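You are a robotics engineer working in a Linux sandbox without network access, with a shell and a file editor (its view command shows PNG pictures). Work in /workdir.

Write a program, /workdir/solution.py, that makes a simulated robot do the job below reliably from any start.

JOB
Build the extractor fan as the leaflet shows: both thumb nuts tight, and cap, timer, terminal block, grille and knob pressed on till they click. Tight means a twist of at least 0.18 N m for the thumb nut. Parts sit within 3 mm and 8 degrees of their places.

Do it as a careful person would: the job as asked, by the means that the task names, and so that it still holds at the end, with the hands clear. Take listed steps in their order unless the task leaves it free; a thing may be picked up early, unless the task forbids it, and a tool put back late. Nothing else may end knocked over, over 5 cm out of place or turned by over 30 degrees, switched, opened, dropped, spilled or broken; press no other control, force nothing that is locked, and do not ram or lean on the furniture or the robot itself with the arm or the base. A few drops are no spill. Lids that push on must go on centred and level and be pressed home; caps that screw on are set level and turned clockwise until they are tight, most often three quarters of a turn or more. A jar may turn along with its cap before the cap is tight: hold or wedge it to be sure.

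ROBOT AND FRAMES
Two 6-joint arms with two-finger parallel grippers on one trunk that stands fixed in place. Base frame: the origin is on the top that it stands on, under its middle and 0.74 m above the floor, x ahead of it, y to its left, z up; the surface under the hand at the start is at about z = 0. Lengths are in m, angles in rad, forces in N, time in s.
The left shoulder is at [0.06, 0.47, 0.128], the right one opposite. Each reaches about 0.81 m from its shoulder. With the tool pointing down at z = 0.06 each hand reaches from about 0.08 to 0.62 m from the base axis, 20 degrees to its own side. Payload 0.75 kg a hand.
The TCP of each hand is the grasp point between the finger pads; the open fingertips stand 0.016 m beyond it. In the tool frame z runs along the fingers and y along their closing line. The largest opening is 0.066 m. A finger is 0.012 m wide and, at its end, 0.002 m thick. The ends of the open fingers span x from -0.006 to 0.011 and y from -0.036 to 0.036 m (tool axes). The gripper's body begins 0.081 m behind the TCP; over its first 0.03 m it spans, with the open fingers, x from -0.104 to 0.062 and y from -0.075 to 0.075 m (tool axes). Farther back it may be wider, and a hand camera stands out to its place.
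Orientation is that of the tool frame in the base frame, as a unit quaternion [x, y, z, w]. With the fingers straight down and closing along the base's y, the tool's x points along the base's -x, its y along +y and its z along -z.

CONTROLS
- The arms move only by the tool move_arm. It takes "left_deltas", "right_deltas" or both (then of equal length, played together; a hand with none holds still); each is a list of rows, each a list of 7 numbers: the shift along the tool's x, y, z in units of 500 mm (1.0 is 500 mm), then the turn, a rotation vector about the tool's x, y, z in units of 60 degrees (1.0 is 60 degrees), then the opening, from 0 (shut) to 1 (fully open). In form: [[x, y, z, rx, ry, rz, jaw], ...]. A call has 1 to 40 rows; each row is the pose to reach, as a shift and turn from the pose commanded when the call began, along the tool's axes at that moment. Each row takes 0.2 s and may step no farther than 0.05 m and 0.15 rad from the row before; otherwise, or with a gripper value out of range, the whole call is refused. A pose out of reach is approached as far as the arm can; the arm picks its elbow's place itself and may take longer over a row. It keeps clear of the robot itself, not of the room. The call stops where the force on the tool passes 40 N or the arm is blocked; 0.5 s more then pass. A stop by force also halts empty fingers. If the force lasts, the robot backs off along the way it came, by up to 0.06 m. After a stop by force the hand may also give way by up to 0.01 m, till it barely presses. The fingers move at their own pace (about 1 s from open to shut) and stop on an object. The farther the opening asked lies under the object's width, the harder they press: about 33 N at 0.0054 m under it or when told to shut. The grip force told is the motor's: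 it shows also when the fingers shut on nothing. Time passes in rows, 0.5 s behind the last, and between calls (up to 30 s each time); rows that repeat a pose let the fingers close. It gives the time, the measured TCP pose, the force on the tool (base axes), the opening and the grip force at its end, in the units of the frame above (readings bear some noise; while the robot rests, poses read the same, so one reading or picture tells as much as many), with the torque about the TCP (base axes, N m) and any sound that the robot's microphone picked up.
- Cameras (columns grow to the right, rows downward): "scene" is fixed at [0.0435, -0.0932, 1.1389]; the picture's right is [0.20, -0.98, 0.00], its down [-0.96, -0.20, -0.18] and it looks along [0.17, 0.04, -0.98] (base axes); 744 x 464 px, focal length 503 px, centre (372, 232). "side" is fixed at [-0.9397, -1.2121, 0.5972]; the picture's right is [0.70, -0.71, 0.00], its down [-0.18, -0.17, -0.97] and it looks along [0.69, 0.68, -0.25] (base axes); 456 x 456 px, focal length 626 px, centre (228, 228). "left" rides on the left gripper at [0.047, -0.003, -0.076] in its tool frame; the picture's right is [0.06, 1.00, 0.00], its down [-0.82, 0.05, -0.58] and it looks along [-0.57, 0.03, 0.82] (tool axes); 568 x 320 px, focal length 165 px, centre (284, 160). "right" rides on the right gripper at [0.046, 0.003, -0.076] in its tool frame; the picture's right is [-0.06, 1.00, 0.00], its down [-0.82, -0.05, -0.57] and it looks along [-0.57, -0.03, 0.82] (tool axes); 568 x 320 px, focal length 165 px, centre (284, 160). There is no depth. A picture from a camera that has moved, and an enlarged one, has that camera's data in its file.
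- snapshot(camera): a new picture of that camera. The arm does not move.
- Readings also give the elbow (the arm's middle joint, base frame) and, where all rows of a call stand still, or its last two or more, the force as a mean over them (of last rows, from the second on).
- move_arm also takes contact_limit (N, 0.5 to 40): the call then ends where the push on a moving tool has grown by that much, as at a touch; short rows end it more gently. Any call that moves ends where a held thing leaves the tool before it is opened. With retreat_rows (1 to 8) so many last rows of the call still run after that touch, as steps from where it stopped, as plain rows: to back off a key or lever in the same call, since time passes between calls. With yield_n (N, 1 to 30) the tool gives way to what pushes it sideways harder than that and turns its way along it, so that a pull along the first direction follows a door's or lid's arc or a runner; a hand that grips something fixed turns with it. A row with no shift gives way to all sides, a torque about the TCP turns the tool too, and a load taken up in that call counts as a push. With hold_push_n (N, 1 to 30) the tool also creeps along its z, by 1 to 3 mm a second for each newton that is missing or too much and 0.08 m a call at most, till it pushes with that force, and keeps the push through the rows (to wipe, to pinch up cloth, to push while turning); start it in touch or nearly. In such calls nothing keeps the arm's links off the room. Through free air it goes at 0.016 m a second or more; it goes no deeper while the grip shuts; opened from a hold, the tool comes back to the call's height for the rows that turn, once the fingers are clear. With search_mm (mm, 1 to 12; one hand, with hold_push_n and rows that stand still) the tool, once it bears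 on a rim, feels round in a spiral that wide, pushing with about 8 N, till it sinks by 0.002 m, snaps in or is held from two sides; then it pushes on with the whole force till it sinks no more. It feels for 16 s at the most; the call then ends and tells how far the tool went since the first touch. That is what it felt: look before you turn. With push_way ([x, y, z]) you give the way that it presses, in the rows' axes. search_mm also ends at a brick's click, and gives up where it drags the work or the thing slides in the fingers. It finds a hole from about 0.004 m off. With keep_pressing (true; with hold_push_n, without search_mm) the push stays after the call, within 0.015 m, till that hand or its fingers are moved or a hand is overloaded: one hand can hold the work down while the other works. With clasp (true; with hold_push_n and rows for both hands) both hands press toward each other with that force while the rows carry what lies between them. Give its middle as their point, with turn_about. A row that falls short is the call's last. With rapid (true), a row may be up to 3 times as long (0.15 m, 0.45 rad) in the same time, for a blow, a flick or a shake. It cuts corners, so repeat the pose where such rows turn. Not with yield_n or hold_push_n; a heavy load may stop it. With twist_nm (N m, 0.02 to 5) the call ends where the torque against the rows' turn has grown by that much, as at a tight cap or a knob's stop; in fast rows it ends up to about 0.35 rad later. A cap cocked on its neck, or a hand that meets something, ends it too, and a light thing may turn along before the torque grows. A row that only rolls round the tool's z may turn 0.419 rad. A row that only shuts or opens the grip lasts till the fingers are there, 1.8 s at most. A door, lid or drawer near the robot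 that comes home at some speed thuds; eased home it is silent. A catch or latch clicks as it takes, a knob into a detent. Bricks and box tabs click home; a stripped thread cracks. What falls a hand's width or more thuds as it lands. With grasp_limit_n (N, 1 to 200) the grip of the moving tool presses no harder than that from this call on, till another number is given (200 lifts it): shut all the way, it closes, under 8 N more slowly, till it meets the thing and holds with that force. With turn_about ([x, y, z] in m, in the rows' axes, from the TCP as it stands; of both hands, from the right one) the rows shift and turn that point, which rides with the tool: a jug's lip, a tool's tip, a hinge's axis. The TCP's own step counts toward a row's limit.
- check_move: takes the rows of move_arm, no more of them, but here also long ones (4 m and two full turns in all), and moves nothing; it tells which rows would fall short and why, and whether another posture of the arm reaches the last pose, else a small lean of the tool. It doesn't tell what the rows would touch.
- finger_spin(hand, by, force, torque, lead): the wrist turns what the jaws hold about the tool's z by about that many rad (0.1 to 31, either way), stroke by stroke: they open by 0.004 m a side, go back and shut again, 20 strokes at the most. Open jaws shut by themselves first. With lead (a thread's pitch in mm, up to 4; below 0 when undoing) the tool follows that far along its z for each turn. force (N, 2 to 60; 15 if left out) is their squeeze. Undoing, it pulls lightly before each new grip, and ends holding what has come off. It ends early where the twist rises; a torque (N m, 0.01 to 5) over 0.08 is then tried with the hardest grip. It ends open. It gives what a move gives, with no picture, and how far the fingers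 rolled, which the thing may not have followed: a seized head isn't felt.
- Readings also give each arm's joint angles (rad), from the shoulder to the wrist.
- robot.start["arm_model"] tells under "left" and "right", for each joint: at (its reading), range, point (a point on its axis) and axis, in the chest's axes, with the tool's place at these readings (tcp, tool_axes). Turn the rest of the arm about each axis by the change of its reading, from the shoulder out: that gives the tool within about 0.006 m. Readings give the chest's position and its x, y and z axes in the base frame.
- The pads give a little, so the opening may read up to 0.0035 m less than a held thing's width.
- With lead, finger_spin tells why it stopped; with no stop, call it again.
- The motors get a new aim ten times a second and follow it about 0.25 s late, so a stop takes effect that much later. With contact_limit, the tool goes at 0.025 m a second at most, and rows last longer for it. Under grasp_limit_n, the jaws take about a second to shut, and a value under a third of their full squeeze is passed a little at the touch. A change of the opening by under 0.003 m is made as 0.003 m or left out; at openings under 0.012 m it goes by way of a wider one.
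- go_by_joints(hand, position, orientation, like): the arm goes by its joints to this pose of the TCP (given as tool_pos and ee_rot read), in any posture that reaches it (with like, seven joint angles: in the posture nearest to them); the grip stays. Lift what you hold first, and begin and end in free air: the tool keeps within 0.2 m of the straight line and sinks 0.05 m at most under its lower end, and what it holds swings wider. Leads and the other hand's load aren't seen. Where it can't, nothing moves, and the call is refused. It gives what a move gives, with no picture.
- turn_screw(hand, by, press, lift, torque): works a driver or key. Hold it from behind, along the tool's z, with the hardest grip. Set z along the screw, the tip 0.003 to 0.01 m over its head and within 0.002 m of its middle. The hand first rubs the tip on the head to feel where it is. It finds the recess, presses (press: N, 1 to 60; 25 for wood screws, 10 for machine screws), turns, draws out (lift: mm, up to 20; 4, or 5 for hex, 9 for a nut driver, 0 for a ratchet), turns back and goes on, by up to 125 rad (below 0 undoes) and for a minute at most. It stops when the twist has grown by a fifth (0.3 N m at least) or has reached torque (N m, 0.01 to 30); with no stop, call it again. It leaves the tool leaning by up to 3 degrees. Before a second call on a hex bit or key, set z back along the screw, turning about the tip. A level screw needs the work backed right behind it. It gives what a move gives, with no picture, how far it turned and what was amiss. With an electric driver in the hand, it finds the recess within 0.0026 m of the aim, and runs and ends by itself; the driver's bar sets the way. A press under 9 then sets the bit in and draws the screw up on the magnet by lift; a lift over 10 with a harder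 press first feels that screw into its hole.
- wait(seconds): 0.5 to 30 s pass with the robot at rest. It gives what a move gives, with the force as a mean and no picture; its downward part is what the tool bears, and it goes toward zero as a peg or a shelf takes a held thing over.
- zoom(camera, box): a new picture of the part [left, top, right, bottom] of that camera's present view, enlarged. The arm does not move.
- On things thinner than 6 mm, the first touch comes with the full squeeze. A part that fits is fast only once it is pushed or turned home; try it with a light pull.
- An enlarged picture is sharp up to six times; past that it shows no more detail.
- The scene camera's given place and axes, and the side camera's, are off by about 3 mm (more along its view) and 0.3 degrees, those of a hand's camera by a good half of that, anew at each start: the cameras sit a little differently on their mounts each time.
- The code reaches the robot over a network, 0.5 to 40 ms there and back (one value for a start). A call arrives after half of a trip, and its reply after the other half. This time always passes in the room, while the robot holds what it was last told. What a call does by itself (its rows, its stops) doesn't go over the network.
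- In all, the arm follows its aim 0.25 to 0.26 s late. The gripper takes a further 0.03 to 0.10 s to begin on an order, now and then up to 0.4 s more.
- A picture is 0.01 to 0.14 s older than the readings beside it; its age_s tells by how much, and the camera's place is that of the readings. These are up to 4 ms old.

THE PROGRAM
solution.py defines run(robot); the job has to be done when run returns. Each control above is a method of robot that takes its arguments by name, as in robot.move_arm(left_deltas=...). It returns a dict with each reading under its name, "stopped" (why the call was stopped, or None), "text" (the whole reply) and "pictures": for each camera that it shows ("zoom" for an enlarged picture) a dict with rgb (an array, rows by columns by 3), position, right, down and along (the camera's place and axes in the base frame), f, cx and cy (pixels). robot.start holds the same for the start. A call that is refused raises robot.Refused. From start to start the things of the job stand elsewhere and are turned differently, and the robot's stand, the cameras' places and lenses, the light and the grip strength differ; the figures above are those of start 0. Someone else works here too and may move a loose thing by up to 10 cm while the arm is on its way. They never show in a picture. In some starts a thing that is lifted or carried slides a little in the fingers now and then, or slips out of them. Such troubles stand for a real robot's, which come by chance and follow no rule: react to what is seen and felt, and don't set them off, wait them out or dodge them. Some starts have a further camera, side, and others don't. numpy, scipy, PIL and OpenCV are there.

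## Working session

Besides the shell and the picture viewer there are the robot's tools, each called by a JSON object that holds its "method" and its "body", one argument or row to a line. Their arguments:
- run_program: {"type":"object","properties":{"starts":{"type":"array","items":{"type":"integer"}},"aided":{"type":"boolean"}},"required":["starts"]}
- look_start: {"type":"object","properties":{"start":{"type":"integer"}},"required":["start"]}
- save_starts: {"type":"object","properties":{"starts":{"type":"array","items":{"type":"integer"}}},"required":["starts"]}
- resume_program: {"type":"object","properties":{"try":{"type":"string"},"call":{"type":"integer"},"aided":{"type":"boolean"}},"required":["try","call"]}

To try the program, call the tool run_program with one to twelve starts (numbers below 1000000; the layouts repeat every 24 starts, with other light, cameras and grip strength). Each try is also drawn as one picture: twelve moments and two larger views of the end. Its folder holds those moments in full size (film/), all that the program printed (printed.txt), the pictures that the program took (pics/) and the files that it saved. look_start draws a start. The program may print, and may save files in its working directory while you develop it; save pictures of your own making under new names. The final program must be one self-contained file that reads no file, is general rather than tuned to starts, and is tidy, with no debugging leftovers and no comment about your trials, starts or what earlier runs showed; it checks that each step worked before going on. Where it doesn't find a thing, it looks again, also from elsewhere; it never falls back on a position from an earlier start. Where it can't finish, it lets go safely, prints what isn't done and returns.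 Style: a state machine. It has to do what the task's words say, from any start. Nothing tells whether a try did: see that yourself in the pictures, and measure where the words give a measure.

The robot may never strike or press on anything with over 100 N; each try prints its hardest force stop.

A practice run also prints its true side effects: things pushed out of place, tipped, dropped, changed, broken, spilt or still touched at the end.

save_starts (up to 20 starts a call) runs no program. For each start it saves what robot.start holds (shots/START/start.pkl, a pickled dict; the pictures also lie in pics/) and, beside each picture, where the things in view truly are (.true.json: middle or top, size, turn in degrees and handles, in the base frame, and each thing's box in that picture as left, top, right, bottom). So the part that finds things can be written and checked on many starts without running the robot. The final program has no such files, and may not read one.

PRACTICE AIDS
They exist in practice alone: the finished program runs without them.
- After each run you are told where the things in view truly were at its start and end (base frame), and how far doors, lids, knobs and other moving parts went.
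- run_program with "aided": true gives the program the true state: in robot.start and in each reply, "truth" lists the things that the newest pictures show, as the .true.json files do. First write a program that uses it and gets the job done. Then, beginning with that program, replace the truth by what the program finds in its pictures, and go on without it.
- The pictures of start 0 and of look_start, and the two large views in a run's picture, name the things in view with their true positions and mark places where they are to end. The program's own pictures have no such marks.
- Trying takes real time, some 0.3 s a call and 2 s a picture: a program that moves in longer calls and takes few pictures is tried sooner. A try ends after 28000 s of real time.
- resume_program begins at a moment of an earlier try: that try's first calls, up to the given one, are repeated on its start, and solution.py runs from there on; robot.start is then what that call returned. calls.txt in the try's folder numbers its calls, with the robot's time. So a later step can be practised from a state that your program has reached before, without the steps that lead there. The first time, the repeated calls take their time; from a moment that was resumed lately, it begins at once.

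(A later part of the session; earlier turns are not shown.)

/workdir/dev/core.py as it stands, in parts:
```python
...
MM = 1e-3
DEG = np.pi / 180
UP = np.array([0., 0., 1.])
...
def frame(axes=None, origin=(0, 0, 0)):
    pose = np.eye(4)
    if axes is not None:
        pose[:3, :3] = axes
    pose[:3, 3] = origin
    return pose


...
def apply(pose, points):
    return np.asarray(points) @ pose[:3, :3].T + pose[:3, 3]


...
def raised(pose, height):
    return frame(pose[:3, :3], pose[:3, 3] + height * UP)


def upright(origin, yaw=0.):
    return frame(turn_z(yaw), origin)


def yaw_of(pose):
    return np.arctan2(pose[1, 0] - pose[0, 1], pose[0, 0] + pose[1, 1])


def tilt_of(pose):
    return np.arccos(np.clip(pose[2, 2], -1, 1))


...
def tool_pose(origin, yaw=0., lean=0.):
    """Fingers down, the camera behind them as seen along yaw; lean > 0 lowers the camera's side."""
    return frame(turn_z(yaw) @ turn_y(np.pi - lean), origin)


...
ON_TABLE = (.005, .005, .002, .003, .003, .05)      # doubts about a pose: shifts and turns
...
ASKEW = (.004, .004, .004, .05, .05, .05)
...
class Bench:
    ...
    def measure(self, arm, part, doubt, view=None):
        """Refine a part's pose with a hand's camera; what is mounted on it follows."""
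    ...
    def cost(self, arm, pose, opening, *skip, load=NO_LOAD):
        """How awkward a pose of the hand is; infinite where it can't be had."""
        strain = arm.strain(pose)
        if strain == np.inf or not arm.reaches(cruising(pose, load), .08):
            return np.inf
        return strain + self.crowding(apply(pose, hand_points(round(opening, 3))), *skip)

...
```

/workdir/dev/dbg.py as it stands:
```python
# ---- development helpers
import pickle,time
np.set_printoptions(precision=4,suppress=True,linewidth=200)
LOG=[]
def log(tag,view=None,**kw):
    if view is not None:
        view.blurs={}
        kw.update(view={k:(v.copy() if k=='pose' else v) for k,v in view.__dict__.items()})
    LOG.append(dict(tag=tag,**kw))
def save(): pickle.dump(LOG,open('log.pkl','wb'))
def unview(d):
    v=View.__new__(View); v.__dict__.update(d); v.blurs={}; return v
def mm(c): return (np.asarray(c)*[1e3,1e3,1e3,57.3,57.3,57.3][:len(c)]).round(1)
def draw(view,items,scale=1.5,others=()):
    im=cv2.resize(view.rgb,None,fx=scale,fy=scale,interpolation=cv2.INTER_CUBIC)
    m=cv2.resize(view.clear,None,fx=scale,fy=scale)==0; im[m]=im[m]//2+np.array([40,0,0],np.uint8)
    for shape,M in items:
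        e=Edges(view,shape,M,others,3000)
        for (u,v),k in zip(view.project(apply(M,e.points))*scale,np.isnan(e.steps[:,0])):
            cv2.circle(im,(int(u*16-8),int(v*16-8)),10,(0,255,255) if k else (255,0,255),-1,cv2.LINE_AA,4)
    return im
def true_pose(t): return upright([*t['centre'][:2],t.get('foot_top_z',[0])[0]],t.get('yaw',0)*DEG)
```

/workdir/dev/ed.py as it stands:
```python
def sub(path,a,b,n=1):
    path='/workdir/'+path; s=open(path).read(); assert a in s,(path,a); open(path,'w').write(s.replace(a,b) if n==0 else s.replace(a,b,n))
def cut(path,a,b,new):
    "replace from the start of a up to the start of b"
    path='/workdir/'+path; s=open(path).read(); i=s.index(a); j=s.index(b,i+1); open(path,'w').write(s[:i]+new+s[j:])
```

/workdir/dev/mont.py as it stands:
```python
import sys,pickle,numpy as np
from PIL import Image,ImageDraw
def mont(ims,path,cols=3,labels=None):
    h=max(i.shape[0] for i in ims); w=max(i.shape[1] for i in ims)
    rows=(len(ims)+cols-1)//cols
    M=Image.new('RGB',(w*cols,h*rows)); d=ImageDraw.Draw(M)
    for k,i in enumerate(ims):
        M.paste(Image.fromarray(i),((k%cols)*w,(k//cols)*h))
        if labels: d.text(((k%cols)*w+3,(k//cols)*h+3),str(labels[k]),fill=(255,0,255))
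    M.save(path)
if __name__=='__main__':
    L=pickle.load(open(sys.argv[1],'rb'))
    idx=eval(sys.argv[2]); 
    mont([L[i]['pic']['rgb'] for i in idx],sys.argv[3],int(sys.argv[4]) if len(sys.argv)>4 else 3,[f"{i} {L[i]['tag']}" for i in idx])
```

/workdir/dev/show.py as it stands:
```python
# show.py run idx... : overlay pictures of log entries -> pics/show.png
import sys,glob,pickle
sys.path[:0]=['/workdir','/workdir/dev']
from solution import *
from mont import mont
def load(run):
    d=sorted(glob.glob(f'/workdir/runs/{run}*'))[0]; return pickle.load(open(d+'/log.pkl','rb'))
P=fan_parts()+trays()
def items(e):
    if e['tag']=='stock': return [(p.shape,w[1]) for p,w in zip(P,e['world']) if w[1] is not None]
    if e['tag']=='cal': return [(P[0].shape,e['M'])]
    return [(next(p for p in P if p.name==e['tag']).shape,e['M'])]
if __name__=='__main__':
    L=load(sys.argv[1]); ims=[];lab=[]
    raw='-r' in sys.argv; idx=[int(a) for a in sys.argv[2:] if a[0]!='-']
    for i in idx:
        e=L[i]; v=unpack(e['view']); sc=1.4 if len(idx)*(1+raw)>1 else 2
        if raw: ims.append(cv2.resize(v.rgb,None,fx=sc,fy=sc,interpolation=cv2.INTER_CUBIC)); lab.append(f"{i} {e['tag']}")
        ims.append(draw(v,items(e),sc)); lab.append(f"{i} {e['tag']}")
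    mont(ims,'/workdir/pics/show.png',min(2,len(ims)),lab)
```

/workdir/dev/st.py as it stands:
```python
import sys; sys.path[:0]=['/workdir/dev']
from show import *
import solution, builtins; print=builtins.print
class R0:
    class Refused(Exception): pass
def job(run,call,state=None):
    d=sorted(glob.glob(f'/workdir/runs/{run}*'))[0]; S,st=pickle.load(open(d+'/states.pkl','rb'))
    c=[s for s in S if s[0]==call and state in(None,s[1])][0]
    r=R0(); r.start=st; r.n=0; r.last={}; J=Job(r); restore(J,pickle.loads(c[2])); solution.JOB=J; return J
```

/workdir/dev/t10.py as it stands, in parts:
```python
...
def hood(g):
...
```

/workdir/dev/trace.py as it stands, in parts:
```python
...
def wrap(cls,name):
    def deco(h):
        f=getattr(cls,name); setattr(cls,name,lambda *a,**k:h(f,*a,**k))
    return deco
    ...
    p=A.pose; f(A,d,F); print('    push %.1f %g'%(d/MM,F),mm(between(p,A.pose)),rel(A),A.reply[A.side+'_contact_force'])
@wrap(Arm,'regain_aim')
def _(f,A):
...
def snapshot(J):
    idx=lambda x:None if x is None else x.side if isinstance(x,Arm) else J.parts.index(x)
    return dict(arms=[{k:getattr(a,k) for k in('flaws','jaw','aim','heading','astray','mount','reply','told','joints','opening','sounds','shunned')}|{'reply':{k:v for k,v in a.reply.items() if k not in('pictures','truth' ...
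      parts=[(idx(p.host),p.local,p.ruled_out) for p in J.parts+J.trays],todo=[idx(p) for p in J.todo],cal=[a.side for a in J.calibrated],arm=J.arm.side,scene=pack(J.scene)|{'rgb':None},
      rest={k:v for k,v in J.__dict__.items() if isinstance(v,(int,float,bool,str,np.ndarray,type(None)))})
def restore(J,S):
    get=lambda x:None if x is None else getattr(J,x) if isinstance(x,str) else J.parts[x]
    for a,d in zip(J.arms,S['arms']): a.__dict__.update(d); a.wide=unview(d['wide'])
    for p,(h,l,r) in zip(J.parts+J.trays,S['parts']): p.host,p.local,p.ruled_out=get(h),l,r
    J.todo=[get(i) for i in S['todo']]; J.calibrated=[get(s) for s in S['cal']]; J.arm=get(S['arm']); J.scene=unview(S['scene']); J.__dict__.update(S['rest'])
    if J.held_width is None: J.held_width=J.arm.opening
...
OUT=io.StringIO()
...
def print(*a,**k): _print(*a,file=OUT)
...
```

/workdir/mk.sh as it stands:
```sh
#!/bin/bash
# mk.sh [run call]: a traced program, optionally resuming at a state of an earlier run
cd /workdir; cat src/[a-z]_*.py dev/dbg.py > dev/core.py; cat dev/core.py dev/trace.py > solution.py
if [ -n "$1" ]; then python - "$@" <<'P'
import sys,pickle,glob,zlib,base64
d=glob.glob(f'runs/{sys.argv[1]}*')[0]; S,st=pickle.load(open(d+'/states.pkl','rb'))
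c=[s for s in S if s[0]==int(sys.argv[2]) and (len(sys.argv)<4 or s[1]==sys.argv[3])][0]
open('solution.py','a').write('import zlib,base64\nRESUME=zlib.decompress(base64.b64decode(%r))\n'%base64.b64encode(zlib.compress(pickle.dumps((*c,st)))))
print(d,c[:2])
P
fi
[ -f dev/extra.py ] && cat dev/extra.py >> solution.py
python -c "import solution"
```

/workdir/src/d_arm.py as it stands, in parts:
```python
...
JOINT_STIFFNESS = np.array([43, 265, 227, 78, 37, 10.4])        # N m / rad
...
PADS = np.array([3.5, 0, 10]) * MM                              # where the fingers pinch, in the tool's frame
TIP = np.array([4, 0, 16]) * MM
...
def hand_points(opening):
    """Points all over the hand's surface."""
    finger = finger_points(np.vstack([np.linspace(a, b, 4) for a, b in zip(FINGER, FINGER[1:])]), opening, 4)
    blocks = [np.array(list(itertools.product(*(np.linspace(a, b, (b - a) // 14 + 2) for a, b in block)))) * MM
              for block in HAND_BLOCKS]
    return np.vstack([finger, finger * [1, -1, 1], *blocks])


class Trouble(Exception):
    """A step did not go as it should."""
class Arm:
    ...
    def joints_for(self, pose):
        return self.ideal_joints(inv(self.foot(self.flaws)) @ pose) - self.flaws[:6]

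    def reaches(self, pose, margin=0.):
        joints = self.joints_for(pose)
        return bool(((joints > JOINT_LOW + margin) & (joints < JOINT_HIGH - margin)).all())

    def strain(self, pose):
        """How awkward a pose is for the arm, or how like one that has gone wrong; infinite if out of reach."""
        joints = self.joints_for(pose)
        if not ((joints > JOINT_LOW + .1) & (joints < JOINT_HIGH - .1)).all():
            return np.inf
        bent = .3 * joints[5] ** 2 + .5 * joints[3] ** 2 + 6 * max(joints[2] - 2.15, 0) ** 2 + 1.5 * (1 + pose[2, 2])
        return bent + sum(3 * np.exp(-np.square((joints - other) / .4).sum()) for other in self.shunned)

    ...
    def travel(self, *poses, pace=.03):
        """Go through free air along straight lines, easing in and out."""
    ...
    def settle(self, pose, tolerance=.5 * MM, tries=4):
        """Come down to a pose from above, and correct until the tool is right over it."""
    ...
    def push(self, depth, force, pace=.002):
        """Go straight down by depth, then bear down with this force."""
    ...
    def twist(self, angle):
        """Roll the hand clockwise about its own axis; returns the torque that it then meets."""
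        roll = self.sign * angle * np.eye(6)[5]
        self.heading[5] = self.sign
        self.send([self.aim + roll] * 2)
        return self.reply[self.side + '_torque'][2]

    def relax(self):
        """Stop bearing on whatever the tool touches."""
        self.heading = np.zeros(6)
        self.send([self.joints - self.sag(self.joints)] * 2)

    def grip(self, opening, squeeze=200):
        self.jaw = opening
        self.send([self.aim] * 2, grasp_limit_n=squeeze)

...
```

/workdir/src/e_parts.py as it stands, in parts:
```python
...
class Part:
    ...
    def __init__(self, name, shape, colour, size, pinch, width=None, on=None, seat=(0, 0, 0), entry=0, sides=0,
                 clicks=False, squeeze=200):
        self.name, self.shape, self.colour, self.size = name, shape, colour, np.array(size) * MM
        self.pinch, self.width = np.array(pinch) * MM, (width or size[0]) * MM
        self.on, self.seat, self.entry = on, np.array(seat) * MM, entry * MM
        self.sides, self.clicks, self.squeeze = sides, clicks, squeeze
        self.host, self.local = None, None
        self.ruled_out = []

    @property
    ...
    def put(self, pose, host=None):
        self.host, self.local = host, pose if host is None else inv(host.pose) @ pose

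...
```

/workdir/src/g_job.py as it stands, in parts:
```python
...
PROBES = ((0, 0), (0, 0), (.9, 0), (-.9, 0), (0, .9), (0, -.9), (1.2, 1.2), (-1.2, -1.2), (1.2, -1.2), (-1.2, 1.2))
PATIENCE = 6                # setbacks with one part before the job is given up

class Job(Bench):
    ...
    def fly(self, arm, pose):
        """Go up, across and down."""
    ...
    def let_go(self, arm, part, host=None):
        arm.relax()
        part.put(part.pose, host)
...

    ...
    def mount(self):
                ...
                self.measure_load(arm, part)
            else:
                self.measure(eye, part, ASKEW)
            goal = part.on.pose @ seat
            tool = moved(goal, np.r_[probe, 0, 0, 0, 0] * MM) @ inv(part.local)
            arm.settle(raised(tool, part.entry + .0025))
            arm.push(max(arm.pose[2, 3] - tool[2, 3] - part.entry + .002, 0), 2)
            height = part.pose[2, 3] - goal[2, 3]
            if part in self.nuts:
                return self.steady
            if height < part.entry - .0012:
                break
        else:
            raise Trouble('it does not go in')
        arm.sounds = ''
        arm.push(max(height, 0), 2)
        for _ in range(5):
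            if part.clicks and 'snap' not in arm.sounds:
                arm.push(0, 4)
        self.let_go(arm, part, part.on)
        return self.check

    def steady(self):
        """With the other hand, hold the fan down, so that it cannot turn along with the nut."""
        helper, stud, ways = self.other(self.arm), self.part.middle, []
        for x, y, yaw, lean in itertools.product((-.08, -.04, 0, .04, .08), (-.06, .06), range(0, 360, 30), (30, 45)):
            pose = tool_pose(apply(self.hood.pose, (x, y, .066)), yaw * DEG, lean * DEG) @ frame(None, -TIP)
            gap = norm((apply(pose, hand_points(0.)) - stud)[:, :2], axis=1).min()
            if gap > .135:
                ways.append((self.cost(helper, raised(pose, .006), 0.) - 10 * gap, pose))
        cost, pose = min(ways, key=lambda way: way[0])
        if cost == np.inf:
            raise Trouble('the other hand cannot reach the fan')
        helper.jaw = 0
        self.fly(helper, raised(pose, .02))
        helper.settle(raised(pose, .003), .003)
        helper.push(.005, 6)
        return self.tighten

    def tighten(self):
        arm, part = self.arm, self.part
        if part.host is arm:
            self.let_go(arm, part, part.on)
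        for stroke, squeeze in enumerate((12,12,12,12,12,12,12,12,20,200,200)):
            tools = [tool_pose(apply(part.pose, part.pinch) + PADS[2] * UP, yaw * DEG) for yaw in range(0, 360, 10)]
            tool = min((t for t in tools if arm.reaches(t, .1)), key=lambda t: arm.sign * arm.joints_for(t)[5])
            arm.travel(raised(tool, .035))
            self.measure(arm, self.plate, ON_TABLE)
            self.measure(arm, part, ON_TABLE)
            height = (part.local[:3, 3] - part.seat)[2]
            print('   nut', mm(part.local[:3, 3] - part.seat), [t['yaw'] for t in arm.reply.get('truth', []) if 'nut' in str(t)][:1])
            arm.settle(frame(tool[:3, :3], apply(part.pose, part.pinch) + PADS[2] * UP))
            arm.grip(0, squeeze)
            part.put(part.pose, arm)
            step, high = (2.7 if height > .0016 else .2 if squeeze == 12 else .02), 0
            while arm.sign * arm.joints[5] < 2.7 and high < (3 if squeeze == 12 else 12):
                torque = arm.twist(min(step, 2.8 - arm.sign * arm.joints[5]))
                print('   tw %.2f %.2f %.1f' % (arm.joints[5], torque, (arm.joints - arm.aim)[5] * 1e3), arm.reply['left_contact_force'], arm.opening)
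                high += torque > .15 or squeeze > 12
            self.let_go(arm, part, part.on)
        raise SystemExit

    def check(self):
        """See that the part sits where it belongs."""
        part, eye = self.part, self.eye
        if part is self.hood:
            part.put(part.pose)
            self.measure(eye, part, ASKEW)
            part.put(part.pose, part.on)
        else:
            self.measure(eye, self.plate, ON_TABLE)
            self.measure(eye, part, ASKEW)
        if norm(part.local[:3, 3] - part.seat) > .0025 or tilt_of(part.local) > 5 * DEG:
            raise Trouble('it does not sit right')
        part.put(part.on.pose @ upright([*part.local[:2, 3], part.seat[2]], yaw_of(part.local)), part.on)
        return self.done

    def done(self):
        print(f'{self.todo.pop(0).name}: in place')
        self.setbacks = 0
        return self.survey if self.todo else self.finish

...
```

```bash
cd /workdir && python - <<'E'
import sys; sys.path[:0]=['dev']
from ed import *
sub('src/d_arm.py',"""        return self.reply[self.side + '_torque'][2]
""","""        lag = self.sign * (self.aim - self.joints)[5]
        return (self.reply[self.side + '_torque'][2] + lag * JOINT_STIFFNESS[5]) / 2
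""")
sub('src/d_arm.py',"returns the torque that it then meets.","returns the torque it then bears, friction included.")
sub('src/d_arm.py',"    def relax(self):",'''    def push_to_click(self, most):
        """Bear down harder and harder, by this much at the most; tells whether a click was heard."""
        for _ in range(most // 4):
            if 'snap' not in self.sounds:
                self.push(0, 4)
        return 'snap' in self.sounds

    def relax(self):''')
sub('src/e_parts.py',"        self.ruled_out = []\n","        self.fast = False       # it has clicked home, or is screwed tight\n        self.ruled_out = []\n")
sub('src/g_job.py',"PATIENCE = 6 ","TIGHT = .26                 # N m: the twist that a nut is given, well over the least that will do\nPATIENCE = 6 ")
sub('src/g_job.py',"""            if part in self.nuts:
                return self.steady
            if height < part.entry - .0012:
                break
""","""            if height < part.entry - .0012:
                break
""")
sub('src/g_job.py',"""        arm.push(max(height, 0), 2)
        for _ in range(5):
            if part.clicks and 'snap' not in arm.sounds:
                arm.push(0, 4)
""","""        arm.push(max(height - .0055 * (part in self.nuts), 0), 2)
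        part.fast = part.clicks and arm.push_to_click(20)
""")
cut('src/g_job.py',"    def tighten(self):","    def done(self):",'''    def tighten(self):
        """Screw the nut down, stroke by stroke, until it takes the twist that is asked for."""
        arm, nut, idle = self.arm, self.part, []
        tools = [tool_pose(nut.middle, yaw * DEG) for yaw in range(0, 360, 10)]
        axes = min((t for t in tools if arm.reaches(t, .1)), key=lambda t: arm.sign * arm.joints_for(t)[5])[:3, :3]
        for _ in range(12):
            arm.travel(frame(axes, apply(nut.pose, nut.pinch) + .045 * UP))
            self.measure(arm, self.plate, ON_TABLE)
            self.measure(arm, nut, ON_TABLE)
            arm.settle(frame(axes, apply(nut.pose, nut.pinch) + PADS[2] * UP))
            arm.grip(0)
            if abs(arm.opening - nut.width) > .004:
                raise Trouble('the fingers did not close on it')
            loose, torques = (nut.local[:3, 3] - nut.seat)[2] > .0022, [0., 0.]
            while arm.sign * arm.joints[5] < 2.7 and np.mean(torques[-3:]) < TIGHT:
                step = 1.9 if loose else np.clip(4 * (TIGHT - torques[-1]), .12, 1)
                torque = arm.twist(min(step, 2.8 - arm.sign * arm.joints[5]))
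                idle += [torque] * int(loose)
                torques.append(torque - np.median(idle or [.07]))
            nut.fast = np.mean(torques[-3:]) >= TIGHT
            self.let_go(arm, nut, nut.on)
            if nut.fast:
                return self.check
        raise Trouble('it does not get tight')

    def press(self):
        """Press the part home with the shut fingertips."""
        arm, part = self.arm, self.part
        poses = [tool_pose(apply(part.pose, part.size * UP), yaw * DEG, lean * DEG) @ frame(None, -TIP)
                 for yaw in range(0, 360, 30) for lean in (0, 15)]
        pose = min(poses, key=lambda pose: self.cost(arm, raised(pose, .004), 0.))
        arm.jaw, arm.sounds = 0, ''
        self.fly(arm, raised(pose, .02))
        arm.settle(raised(pose, .003), MM)
        arm.push(.003 + max((part.local[:3, 3] - part.seat)[2], 0), 2)
        arm.push_to_click(32)
        part.fast = True
        arm.relax()
        arm.jaw = part.width + .01
        arm.travel(raised(arm.pose, .045), pace=.01)
        return self.check

    def check(self):
        """See how the part sits, and what it still needs."""
        part, eye = self.part, self.eye
        if part is self.hood:
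            part.put(part.pose)
        else:
            self.measure(eye, self.plate, ON_TABLE)
        self.measure(eye, part, ASKEW)
        part.put(part.pose, part.on)
        *aside, height = part.local[:3, 3] - part.seat
        centred = norm(aside) < .0025 and tilt_of(part.local) < 7 * DEG and height < part.entry
        if centred and part in self.nuts and not part.fast:
            return self.steady
        if centred and part.clicks and not part.fast:
            return self.press
        if not centred or abs(height) > .0025:
            part.put(part.pose)
            raise Trouble('it does not sit right')
        part.put(part.on.pose @ upright([*part.local[:2, 3], part.seat[2]], yaw_of(part.local)), part.on)
        return self.done

''')
sub('src/g_job.py',"""        helper, stud, ways""","""        helper, stud, ways""")
sub('dev/trace.py',"(idx(p.host),p.local,p.ruled_out)","(idx(p.host),p.local,p.ruled_out,p.fast)")
sub('dev/trace.py',"for p,(h,l,r) in zip(J.parts+J.trays,S['parts']): p.host,p.local,p.ruled_out=get(h),l,r","for p,(h,l,r,*x) in zip(J.parts+J.trays,S['parts']): p.host,p.local,p.ruled_out,p.fast=get(h),l,r,bool(x and x[0])")
sub('dev/trace.py',"@wrap(Arm,'regain_aim')","""@wrap(Arm,'twist')
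def _(f,A,a):
    r=f(A,a); OUT.write(' %.2f'%r); return r
@wrap(Arm,'regain_aim')""")
E
sed -i 's/^TIGHT = .26 /TIGHT = .26 /' src/g_job.py
cat > dev/extra.py <<'E'
@wrap(Job,'tighten')
def _(f,J):
    global TIGHT
    TIGHT=.26 if J.part is J.nuts[0] else .42
    return f(J)
E
./mk.sh 020 498 mount
```

```text
runs/020_start0 (498, 'mount')
```

{"method": "resume_program", "body": {
  "try": "020_start0",
  "call": 498,
  "aided": true
}}

```text
start 0: the program ran to its end; ended at 1315 s after 246 calls; force stops 0; side effects: none; picture: runs/023_start0/film.png
truly, at the start (base frame, m): fan back plate middle [0.322, 0.075, 0.04], turned 5.0 degrees; fan motor middle [0.426, 0.293, 0.03], turned 31.0 degrees; impeller middle [0.403, 0.413, 0.014], turned -90.0 degrees; capacitor middle [0.168, 0.257, 0.019], turned 132.0 degrees; fan hood middle [0.396, -0.184, 0.047], turned -95.0 degrees; filter pad middle [0.249, -0.237, 0.013], turned -95.0 degrees; spinner cap middle [0.33, 0.251, 0.011], turned 60.0 degrees; timer module middle [0.315, 0.317, 0.017], turned -70.0 degrees; terminal block middle [0.258, 0.25, 0.012], turned -20.0 degrees; thumb nut middle [0.15, -0.171, 0.008], turned 99.0 degrees; thumb nut middle [0.224, -0.176, 0.012], turned -31.0 degrees; round grille middle [0.279, 0.421, 0.022], turned -90.0 degrees; timer knob middle [0.196, 0.423, 0.007], turned 125.0 degrees; purple face cloth middle [0.347, -0.433, 0.018], its own corners [[0.353, -0.424, 0.003], [0.462, -0.379, 0.003], [0.301, -0.505, 0.003], [0.203, -0.389, 0.004]], 34% lying open; bathroom cleaner spray middle [0.437, -0.722, 0.25], turned -8.0 degrees; green parts tray middle [0.345, 0.355, 0.006], turned -90.0 degrees
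truly, at the end (base frame, m): fan back plate middle [0.274, 0.102, 0.04], turned 177.0 degrees; impeller middle [0.298, 0.102, 0.039], turned -141.0 degrees; capacitor middle [0.208, 0.108, 0.024], turned 116.0 degrees; fan hood middle [0.274, 0.102, 0.047], turned 177.0 degrees; filter pad middle [0.249, -0.237, 0.013], turned -95.0 degrees; spinner cap middle [0.298, 0.102, 0.055], turned 85.0 degrees; timer module middle [0.207, 0.062, 0.021], turned 177.0 degrees; terminal block middle [0.21, 0.138, 0.019], turned -3.0 degrees; thumb nut middle [0.195, 0.168, 0.074], turned -57.0 degrees; thumb nut middle [0.354, 0.037, 0.08], turned 11.0 degrees; round grille middle [0.279, 0.421, 0.022], turned -90.0 degrees; timer knob middle [0.196, 0.423, 0.007], turned 125.0 degrees; purple face cloth middle [0.347, -0.433, 0.018], its own corners [[0.353, -0.424, 0.003], [0.462, -0.379, 0.003], [0.301, -0.505, 0.003], [0.203, -0.389, 0.004]], 34% lying open; green parts tray middle [0.345, 0.355, 0.006], turned -90.0 degrees; bathroom cleaner spray middle [0.437, -0.722, 0.25], turned -8.0 degrees; sanitiser spray middle [0.308, -0.731, 0.25], turned -5.0 degrees
truly, parts that move: brown carton back bottom flap turns from 90 (shut) to 0 (open) degrees: 0 at the start, 0 to 0 on the way, 0 at the end
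thumb nut: the other hand cannot reach the fan
thumb nut: it is not where it was seen
thumb nut: it is not in sight
thumb nut: it is not in sight
thumb nut: it is not in sight
thumb nut: it is not in sight
thumb nut: it is not in sight
 left: ['thumb nut', 'filter pad', 'knob', 'grille']
```

```bash
cd /workdir && rm dev/extra.py; cut -c1-200 runs/023_start0/trace.txt | grep -v "^    see .*hood 0.[5-9]\|settle\|grip 0.025\|^    see .*nut 0.[45]"
```

```text
[498] mount thumb nut t=873
    load 0 thumb nut 0.61 (0.61) [-1.3 -0.1  0.3 -0.  -0.  -0. ]
    load 3 thumb nut 0.66 (0.66) [ 0.2 -0.3 -0.  -0.   0.   0. ]
    push 5.2 2 [ 0.   0.6 -6.3 -0.1  0.1 -0.6] [0.7 0.7 8.9] [0.1, -2.6, 4.1]
    push 3.4 2 [-0.7  0.5 -3.6 -0.2 -0.   0. ] [0.  1.2 5.3] [-1.3, 2.1, 9.7]
[514] check thumb nut t=891
[516] steady thumb nut t=891
    push 5.0 6 [-0.4  1.1 -2.4  0.9  0.3 -0. ]  [-0.1, -2.5, 11.7]
[521] tighten thumb nut t=903
 0.07 0.03 0.00    see 8 hood 0.79 [ 0.2  1.   0.2  0.  -0.  -0.8]
 0.07 0.11 0.09    see 10 hood 0.79 [ 1.1  1.  -0.1  0.  -0.  -0.7]
 0.06 0.04 0.08    see 12 hood 0.78 [ 0.1 -0.3 -0.1  0.   0.  -0.2]
 0.02 0.10 0.03    see 14 hood 0.81 [-0.4 -0.1 -0.1  0.   0.   0. ]
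 0.01 0.04 0.08 0.03 0.05 0.02    see 16 hood 0.80 [ 0.2  0.7 -0.   0.   0.  -0.2]
 0.06 0.08 0.08 0.03 -0.00 0.06    see 18 hood 0.81 [ 0.9  0.2 -0.1  0.   0.  -0.5]
 0.04 0.02 0.03 0.07 0.14 0.25    see 20 hood 0.80 [ 0.4  0.  -0.  -0.  -0.  -0.2]
 0.34 0.47 0.37[673] check thumb nut t=1205
thumb nut: in place
[675] survey thumb nut t=1205
    stock 24 []
[679] inspect thumb nut t=1216
    rec 25 thumb nut 0.40 [-1.1  0.1  8.3] tilt 0
[681] plan thumb nut t=1220
[681] pick thumb nut t=1220
    load 27 thumb nut 0.49 (0.49) [-0.3  0.7  0.7 -0.   0.  -0. ]
[689] relay thumb nut t=1236
    load 28 thumb nut 0.51 (0.53) [ 0.  -0.2 -0.5  0.  -0.1  0. ]
    load 29 thumb nut 0.53 (0.53) [ 0.2  0.1  0.  -0.  -0.   0. ]
    push 1.7 1.5 [-0.6 -0.  -0.9  0.3  0.1  0. ]  [1.1, 1.6, 2.0]
[700] inspect thumb nut t=1251
    rec 30 thumb nut 0.45 [ 0.  -0.1  7.9] tilt 0
[702] plan thumb nut t=1254
[702] pick thumb nut t=1254
    see 31 thumb nut 0.61 [-0.5  0.4 -0.1 -0.   0.  -0. ]
    load 32 thumb nut 0.61 (0.61) [-1.  -0.1 -1.7  0.1 -0.1 -0. ]
[714] mount thumb nut t=1277
    load 33 thumb nut 0.53 (0.53) [ 0.1 -0.4  0.5  0.  -0.  -0. ]
    load 36 thumb nut 0.54 (0.54) [-0.  -0.1 -0.2  0.  -0.  -0. ]
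    push 3.2 2 [ 0.3  0.7 -3.3  0.2 -0.1 -0.1] [0.1 1.1 9.9] [0.1, 0.0, 2.3]
    push 4.4 2 [-0.1 -0.5 -3.2  0.1  0.1  0. ] [-0.   0.7  6.7] [0.7, -0.9, 9.0]
[730] check thumb nut t=1297
[732] steady thumb nut t=1297
thumb nut: the other hand cannot reach the fan
[732] recover thumb nut t=1297
[732] survey thumb nut t=1297
    stock 39 []
[735] inspect thumb nut t=1303
    rec 40 thumb nut 0.00 [0.  0.  7.5] tilt 0
thumb nut: it is not where it was seen
[738] recover thumb nut t=1309
[738] survey thumb nut t=1309
    stock 41 [('thumb nut', None)]
thumb nut: it is not in sight
[740] recover thumb nut t=1314
[740] survey thumb nut t=1314
    stock 42 [('thumb nut', None)]
thumb nut: it is not in sight
[741] recover thumb nut t=1314
[741] survey thumb nut t=1314
    stock 43 [('thumb nut', None)]
thumb nut: it is not in sight
[742] recover thumb nut t=1314
[742] survey thumb nut t=1314
    stock 44 [('thumb nut', None)]
thumb nut: it is not in sight
[743] recover thumb nut t=1314
[743] survey thumb nut t=1314
    stock 45 [('thumb nut', None)]
thumb nut: it is not in sight
[744] recover thumb nut t=1314
[744] finish thumb nut t=1314
```

```bash
cd /workdir && cat > dev/t21.py <<'E'
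from st import *
J=job('023',732,'steady'); h=J.right; stud=J.part.middle
for x, y, yaw, lean in itertools.product((.04,.08), (-.06, .06), range(0, 180, 15), (30, 45)):
    pose = tool_pose(apply(J.hood.pose, (x, y, .066)), yaw * DEG, lean * DEG) @ frame(None, -TIP)
    gap = norm((apply(pose, hand_points(0.)) - stud)[:, :2], axis=1).min()
    if gap>.13 and h.reaches(pose): print(x,y,yaw,lean,round(gap,3),h.joints_for(pose).round(2),h.strain(pose),J.cost(h,raised(pose,.006),0.))
E
python dev/t21.py | head -30
```

```text
0.04 -0.06 15 45 0.135 [ 1.5   1.07  0.48 -0.69  1.36  1.29] inf inf
0.08 -0.06 15 45 0.167 [ 1.56  1.08  0.45 -0.7   1.42  1.33] inf inf
0.08 -0.06 30 30 0.137 [ 1.47  0.97  0.55 -0.37  1.32  0.97] 0.5525173657117466 inf
0.08 -0.06 30 45 0.153 [ 1.54  0.83  0.93 -0.71  1.05  1.28] 1.177017599192315 inf
0.08 -0.06 45 45 0.133 [ 1.49  0.71  1.17 -0.67  0.77  1.1 ] 1.0235761332604039 inf
0.08 0.06 0 45 0.15 [ 1.59  0.65  1.27 -0.74  1.34  1.81] 1.6941445368857129 inf
0.08 0.06 15 45 0.143 [ 1.58  0.53  1.49 -0.82  1.09  1.71] 1.6487241743608612 inf
0.08 0.06 30 45 0.135 [ 1.55  0.42  1.67 -0.89  0.84  1.59] 1.59227243447389 inf
```

```bash
cd /workdir && python - <<'E'
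import sys; sys.path[:0]=['dev']
from ed import *
cut('src/g_job.py',"        for x, y, yaw, lean in itertools.product((-.08","        helper.jaw = 0",'''        spots = apply(self.hood.pose, list(itertools.product((-.08, -.04, 0, .02, .08), (-.06, -.03, .06), [.066])))
        for spot, yaw, lean in itertools.product(spots, range(0, 360, 30), (30, 45)):
            pose = tool_pose(spot, yaw * DEG, lean * DEG) @ frame(None, -TIP)
            points = apply(pose, hand_points(0.)) - stud
            gap = (norm(points[:, :2], axis=1) - np.where(points[:, 2] > .06, .125, .055)).min()
            if gap > .015 and norm(spot - stud) > .1:
                ways.append((self.cost(helper, raised(pose, .008), 0.) - 20 * min(gap, .05), pose))
        cost, pose = min(ways, key=lambda way: way[0])
        if cost == np.inf:
            raise Trouble('the other hand cannot reach the fan')
''')
sub('src/g_job.py',"        arm, nut, idle = self.arm, self.part, []\n","        arm, nut, idle, torques = self.arm, self.part, [], [0., 0.]\n")
sub('src/g_job.py',"loose, torques = (nut.local[:3, 3] - nut.seat)[2] > .0022, [0., 0.]","loose = (nut.local[:3, 3] - nut.seat)[2] > .0022")
sub('src/g_job.py',"np.mean(torques[-3:])","np.mean(torques[-2:])",0)
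sub('src/g_job.py',"np.clip(4 * (TIGHT - torques[-1]), .12, 1)","np.clip(3.5 * (TIGHT - max(torques[-2:])), .12, 1)")
E
./mk.sh 023 732 steady
```

```text
runs/023_start0 (732, 'steady')
```

{"method": "resume_program", "body": {
  "try": "023_start0",
  "call": 732,
  "aided": true
}}

```text
start 0: the program ran to its end; ended at 1698 s after 217 calls; force stops 0; side effects: fan filter is still touched; picture: runs/024_start0/film.png
truly, at the start (base frame, m): fan back plate middle [0.322, 0.075, 0.04], turned 5.0 degrees; fan motor middle [0.426, 0.293, 0.03], turned 31.0 degrees; impeller middle [0.403, 0.413, 0.014], turned -90.0 degrees; capacitor middle [0.168, 0.257, 0.019], turned 132.0 degrees; fan hood middle [0.396, -0.184, 0.047], turned -95.0 degrees; filter pad middle [0.249, -0.237, 0.013], turned -95.0 degrees; spinner cap middle [0.33, 0.251, 0.011], turned 60.0 degrees; timer module middle [0.315, 0.317, 0.017], turned -70.0 degrees; terminal block middle [0.258, 0.25, 0.012], turned -20.0 degrees; thumb nut middle [0.15, -0.171, 0.008], turned 99.0 degrees; thumb nut middle [0.224, -0.176, 0.012], turned -31.0 degrees; round grille middle [0.279, 0.421, 0.022], turned -90.0 degrees; timer knob middle [0.196, 0.423, 0.007], turned 125.0 degrees; purple face cloth middle [0.347, -0.433, 0.018], its own corners [[0.353, -0.424, 0.003], [0.462, -0.379, 0.003], [0.301, -0.505, 0.003], [0.203, -0.389, 0.004]], 34% lying open; bathroom cleaner spray middle [0.437, -0.722, 0.25], turned -8.0 degrees; green parts tray middle [0.345, 0.355, 0.006], turned -90.0 degrees
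truly, at the end (base frame, m): fan back plate middle [0.274, 0.108, 0.04], turned -179.0 degrees; impeller middle [0.298, 0.108, 0.039], turned -137.0 degrees; fan hood middle [0.274, 0.107, 0.047], turned -179.0 degrees; filter pad middle [0.249, -0.236, 0.133], turned -92.0 degrees; spinner cap middle [0.298, 0.108, 0.055], turned 89.0 degrees; thumb nut middle [0.191, 0.168, 0.076], turned -64.0 degrees; thumb nut middle [0.357, 0.047, 0.074], turned -108.0 degrees; round grille middle [0.279, 0.421, 0.022], turned -90.0 degrees; timer knob middle [0.196, 0.423, 0.007], turned 125.0 degrees; blue parts tray middle [0.346, -0.18, 0.006], turned -95.0 degrees; purple face cloth middle [0.347, -0.433, 0.018], its own corners [[0.353, -0.424, 0.003], [0.462, -0.379, 0.003], [0.301, -0.505, 0.003], [0.203, -0.389, 0.004]], 34% lying open; green parts tray middle [0.345, 0.355, 0.006], turned -90.0 degrees; dosing block middle [0.245, -0.09, -0.165], turned -90.0 degrees
truly, parts that move: glass cleaner trigger turns from 0 (shut) to 20 (open) degrees: -0 at the start, -0 to -0 on the way, -0 at the end; brown carton back wall turns from 90 (shut) to 0 (open) degrees: 178 at the start, 178 to 178 on the way, 178 at the end; brown carton back bottom flap turns from 90 (shut) to 0 (open) degrees: 0 at the start, 0 to 0 on the way, 0 at the end; brown carton left bottom flap turns from 90 (shut) to 0 (open) degrees: 0 at the start, 0 to 0 on the way, 0 at the end; brown carton right bottom flap turns from 90 (shut) to 0 (open) degrees: -0 at the start, -0 to -0 on the way, -0 at the end; brown carton front bottom flap turns from 90 (shut) to 0 (open) degrees: 0 at the start, 0 to 0 on the way, 0 at the end
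filter pad: it is not in the fingers as it was
filter pad: it is not in the fingers as it was
filter pad: it is not in the fingers as it was
filter pad: it is not in the fingers as it was
filter pad: it is not in the fingers as it was
filter pad: it is not in the fingers as it was
filter pad: it is not in the fingers as it was
filter pad: it is not in the fingers as it was
filter pad: it is not in the fingers as it was
 left: ['filter pad', 'knob', 'grille']
```

```bash
cd /workdir && cut -c1-200 runs/024_start0/trace.txt | grep -v "^    see .*hood 0.[5-9]\|settle\|grip 0.025\|^    see .*nut 0.[45]" | head -90
```

```text
[732] steady thumb nut t=1297
    push 5.0 6 [-0.   0.4 -3.9  0.2 -0.8  0.3]  [-1.6, 6.1, 13.7]
[738] tighten thumb nut t=1309
 0.00 0.06 0.07    see 2 hood 0.73 [ 0.4 -0.3 -0.  -0.  -0.  -0.2]
 0.06 0.05 0.04    see 4 hood 0.68 [ 0.1 -0.2 -0.2 -0.  -0.  -0.1]
 0.04 0.09 0.07    see 6 hood 0.73 [-0.1  1.   0.2  0.  -0.   0.4]
 0.06 0.04 0.07    see 8 hood 0.71 [ 0.2 -0.2 -0.4 -0.  -0.  -0. ]
 0.08 0.06 0.05 0.06 0.04 0.05 0.06    see 10 hood 0.72 [-0.1  2.7  0.1  0.  -0.   1.5]
 0.05 0.04 0.06 0.05 0.07 0.04 0.05    see 12 hood 0.76 [-0.2  0.6 -0.   0.  -0.   0.5]
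 0.07 0.04 0.04 0.05 0.18 0.24 0.23 0.28    see 14 hood 0.76 [ 0.1  1.3  0.   0.  -0.   0.7]
 0.23 0.23 0.33 0.34[897] check thumb nut t=1621
thumb nut: in place
[899] survey filter pad t=1621
    stock 18 []
[904] inspect filter pad t=1634
    rec 19 filter pad 0.27 [-1.3 -0.8  8.9] tilt 0
[906] plan filter pad t=1639
[906] pick filter pad t=1639
    see 20 filter pad 0.31 0.31 [ 0.2  0.4 -0.1 -0.  -0.  -0. ]
    grip 0.0521 3.1
    load 21 filter pad 0.13 (0.18) [-0.  0.  0.  0.  0.  0.]
filter pad: it is not in the fingers as it was
[914] recover filter pad t=1651
[916] survey filter pad t=1654
    stock 22 []
[918] inspect filter pad t=1658
    rec 23 filter pad 0.28 [-0.4 -0.1  8.5] tilt 0
[920] plan filter pad t=1662
[920] pick filter pad t=1662
    see 24 filter pad 0.28 0.28 [-0.6 -0.6 -0.6 -0.  -0.  -0. ]
    grip 0.0504 5.2
    load 25 filter pad 0.13 (0.18) [0. 0. 0. 0. 0. 0.]
filter pad: it is not in the fingers as it was
[928] recover filter pad t=1676
    load 26 filter pad 0.11 (0.16) [-0. -0. -0.  0.  0.  0.]
filter pad: it is not in the fingers as it was
[931] recover filter pad t=1680
    load 27 filter pad 0.11 (0.10) [0. 0. 0. 0. 0. 0.]
filter pad: it is not in the fingers as it was
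[934] recover filter pad t=1683
    load 28 filter pad 0.11 (0.16) [0. 0. 0. 0. 0. 0.]
filter pad: it is not in the fingers as it was
[937] recover filter pad t=1686
    load 29 filter pad 0.11 (0.16) [-0.  0.  0.  0.  0.  0.]
filter pad: it is not in the fingers as it was
[940] recover filter pad t=1689
    load 30 filter pad 0.12 (0.16) [0. 0. 0. 0. 0. 0.]
filter pad: it is not in the fingers as it was
[943] recover filter pad t=1692
    load 31 filter pad 0.11 (0.16) [-0. -0. -0.  0.  0.  0.]
filter pad: it is not in the fingers as it was
[946] recover filter pad t=1695
    load 32 filter pad 0.11 (0.16) [ 0. -0.  0.  0.  0.  0.]
filter pad: it is not in the fingers as it was
[949] recover filter pad t=1698
```

```bash
cd /workdir && python dev/show.py 024 20 21 26 -r
```

```text
(no output)
```

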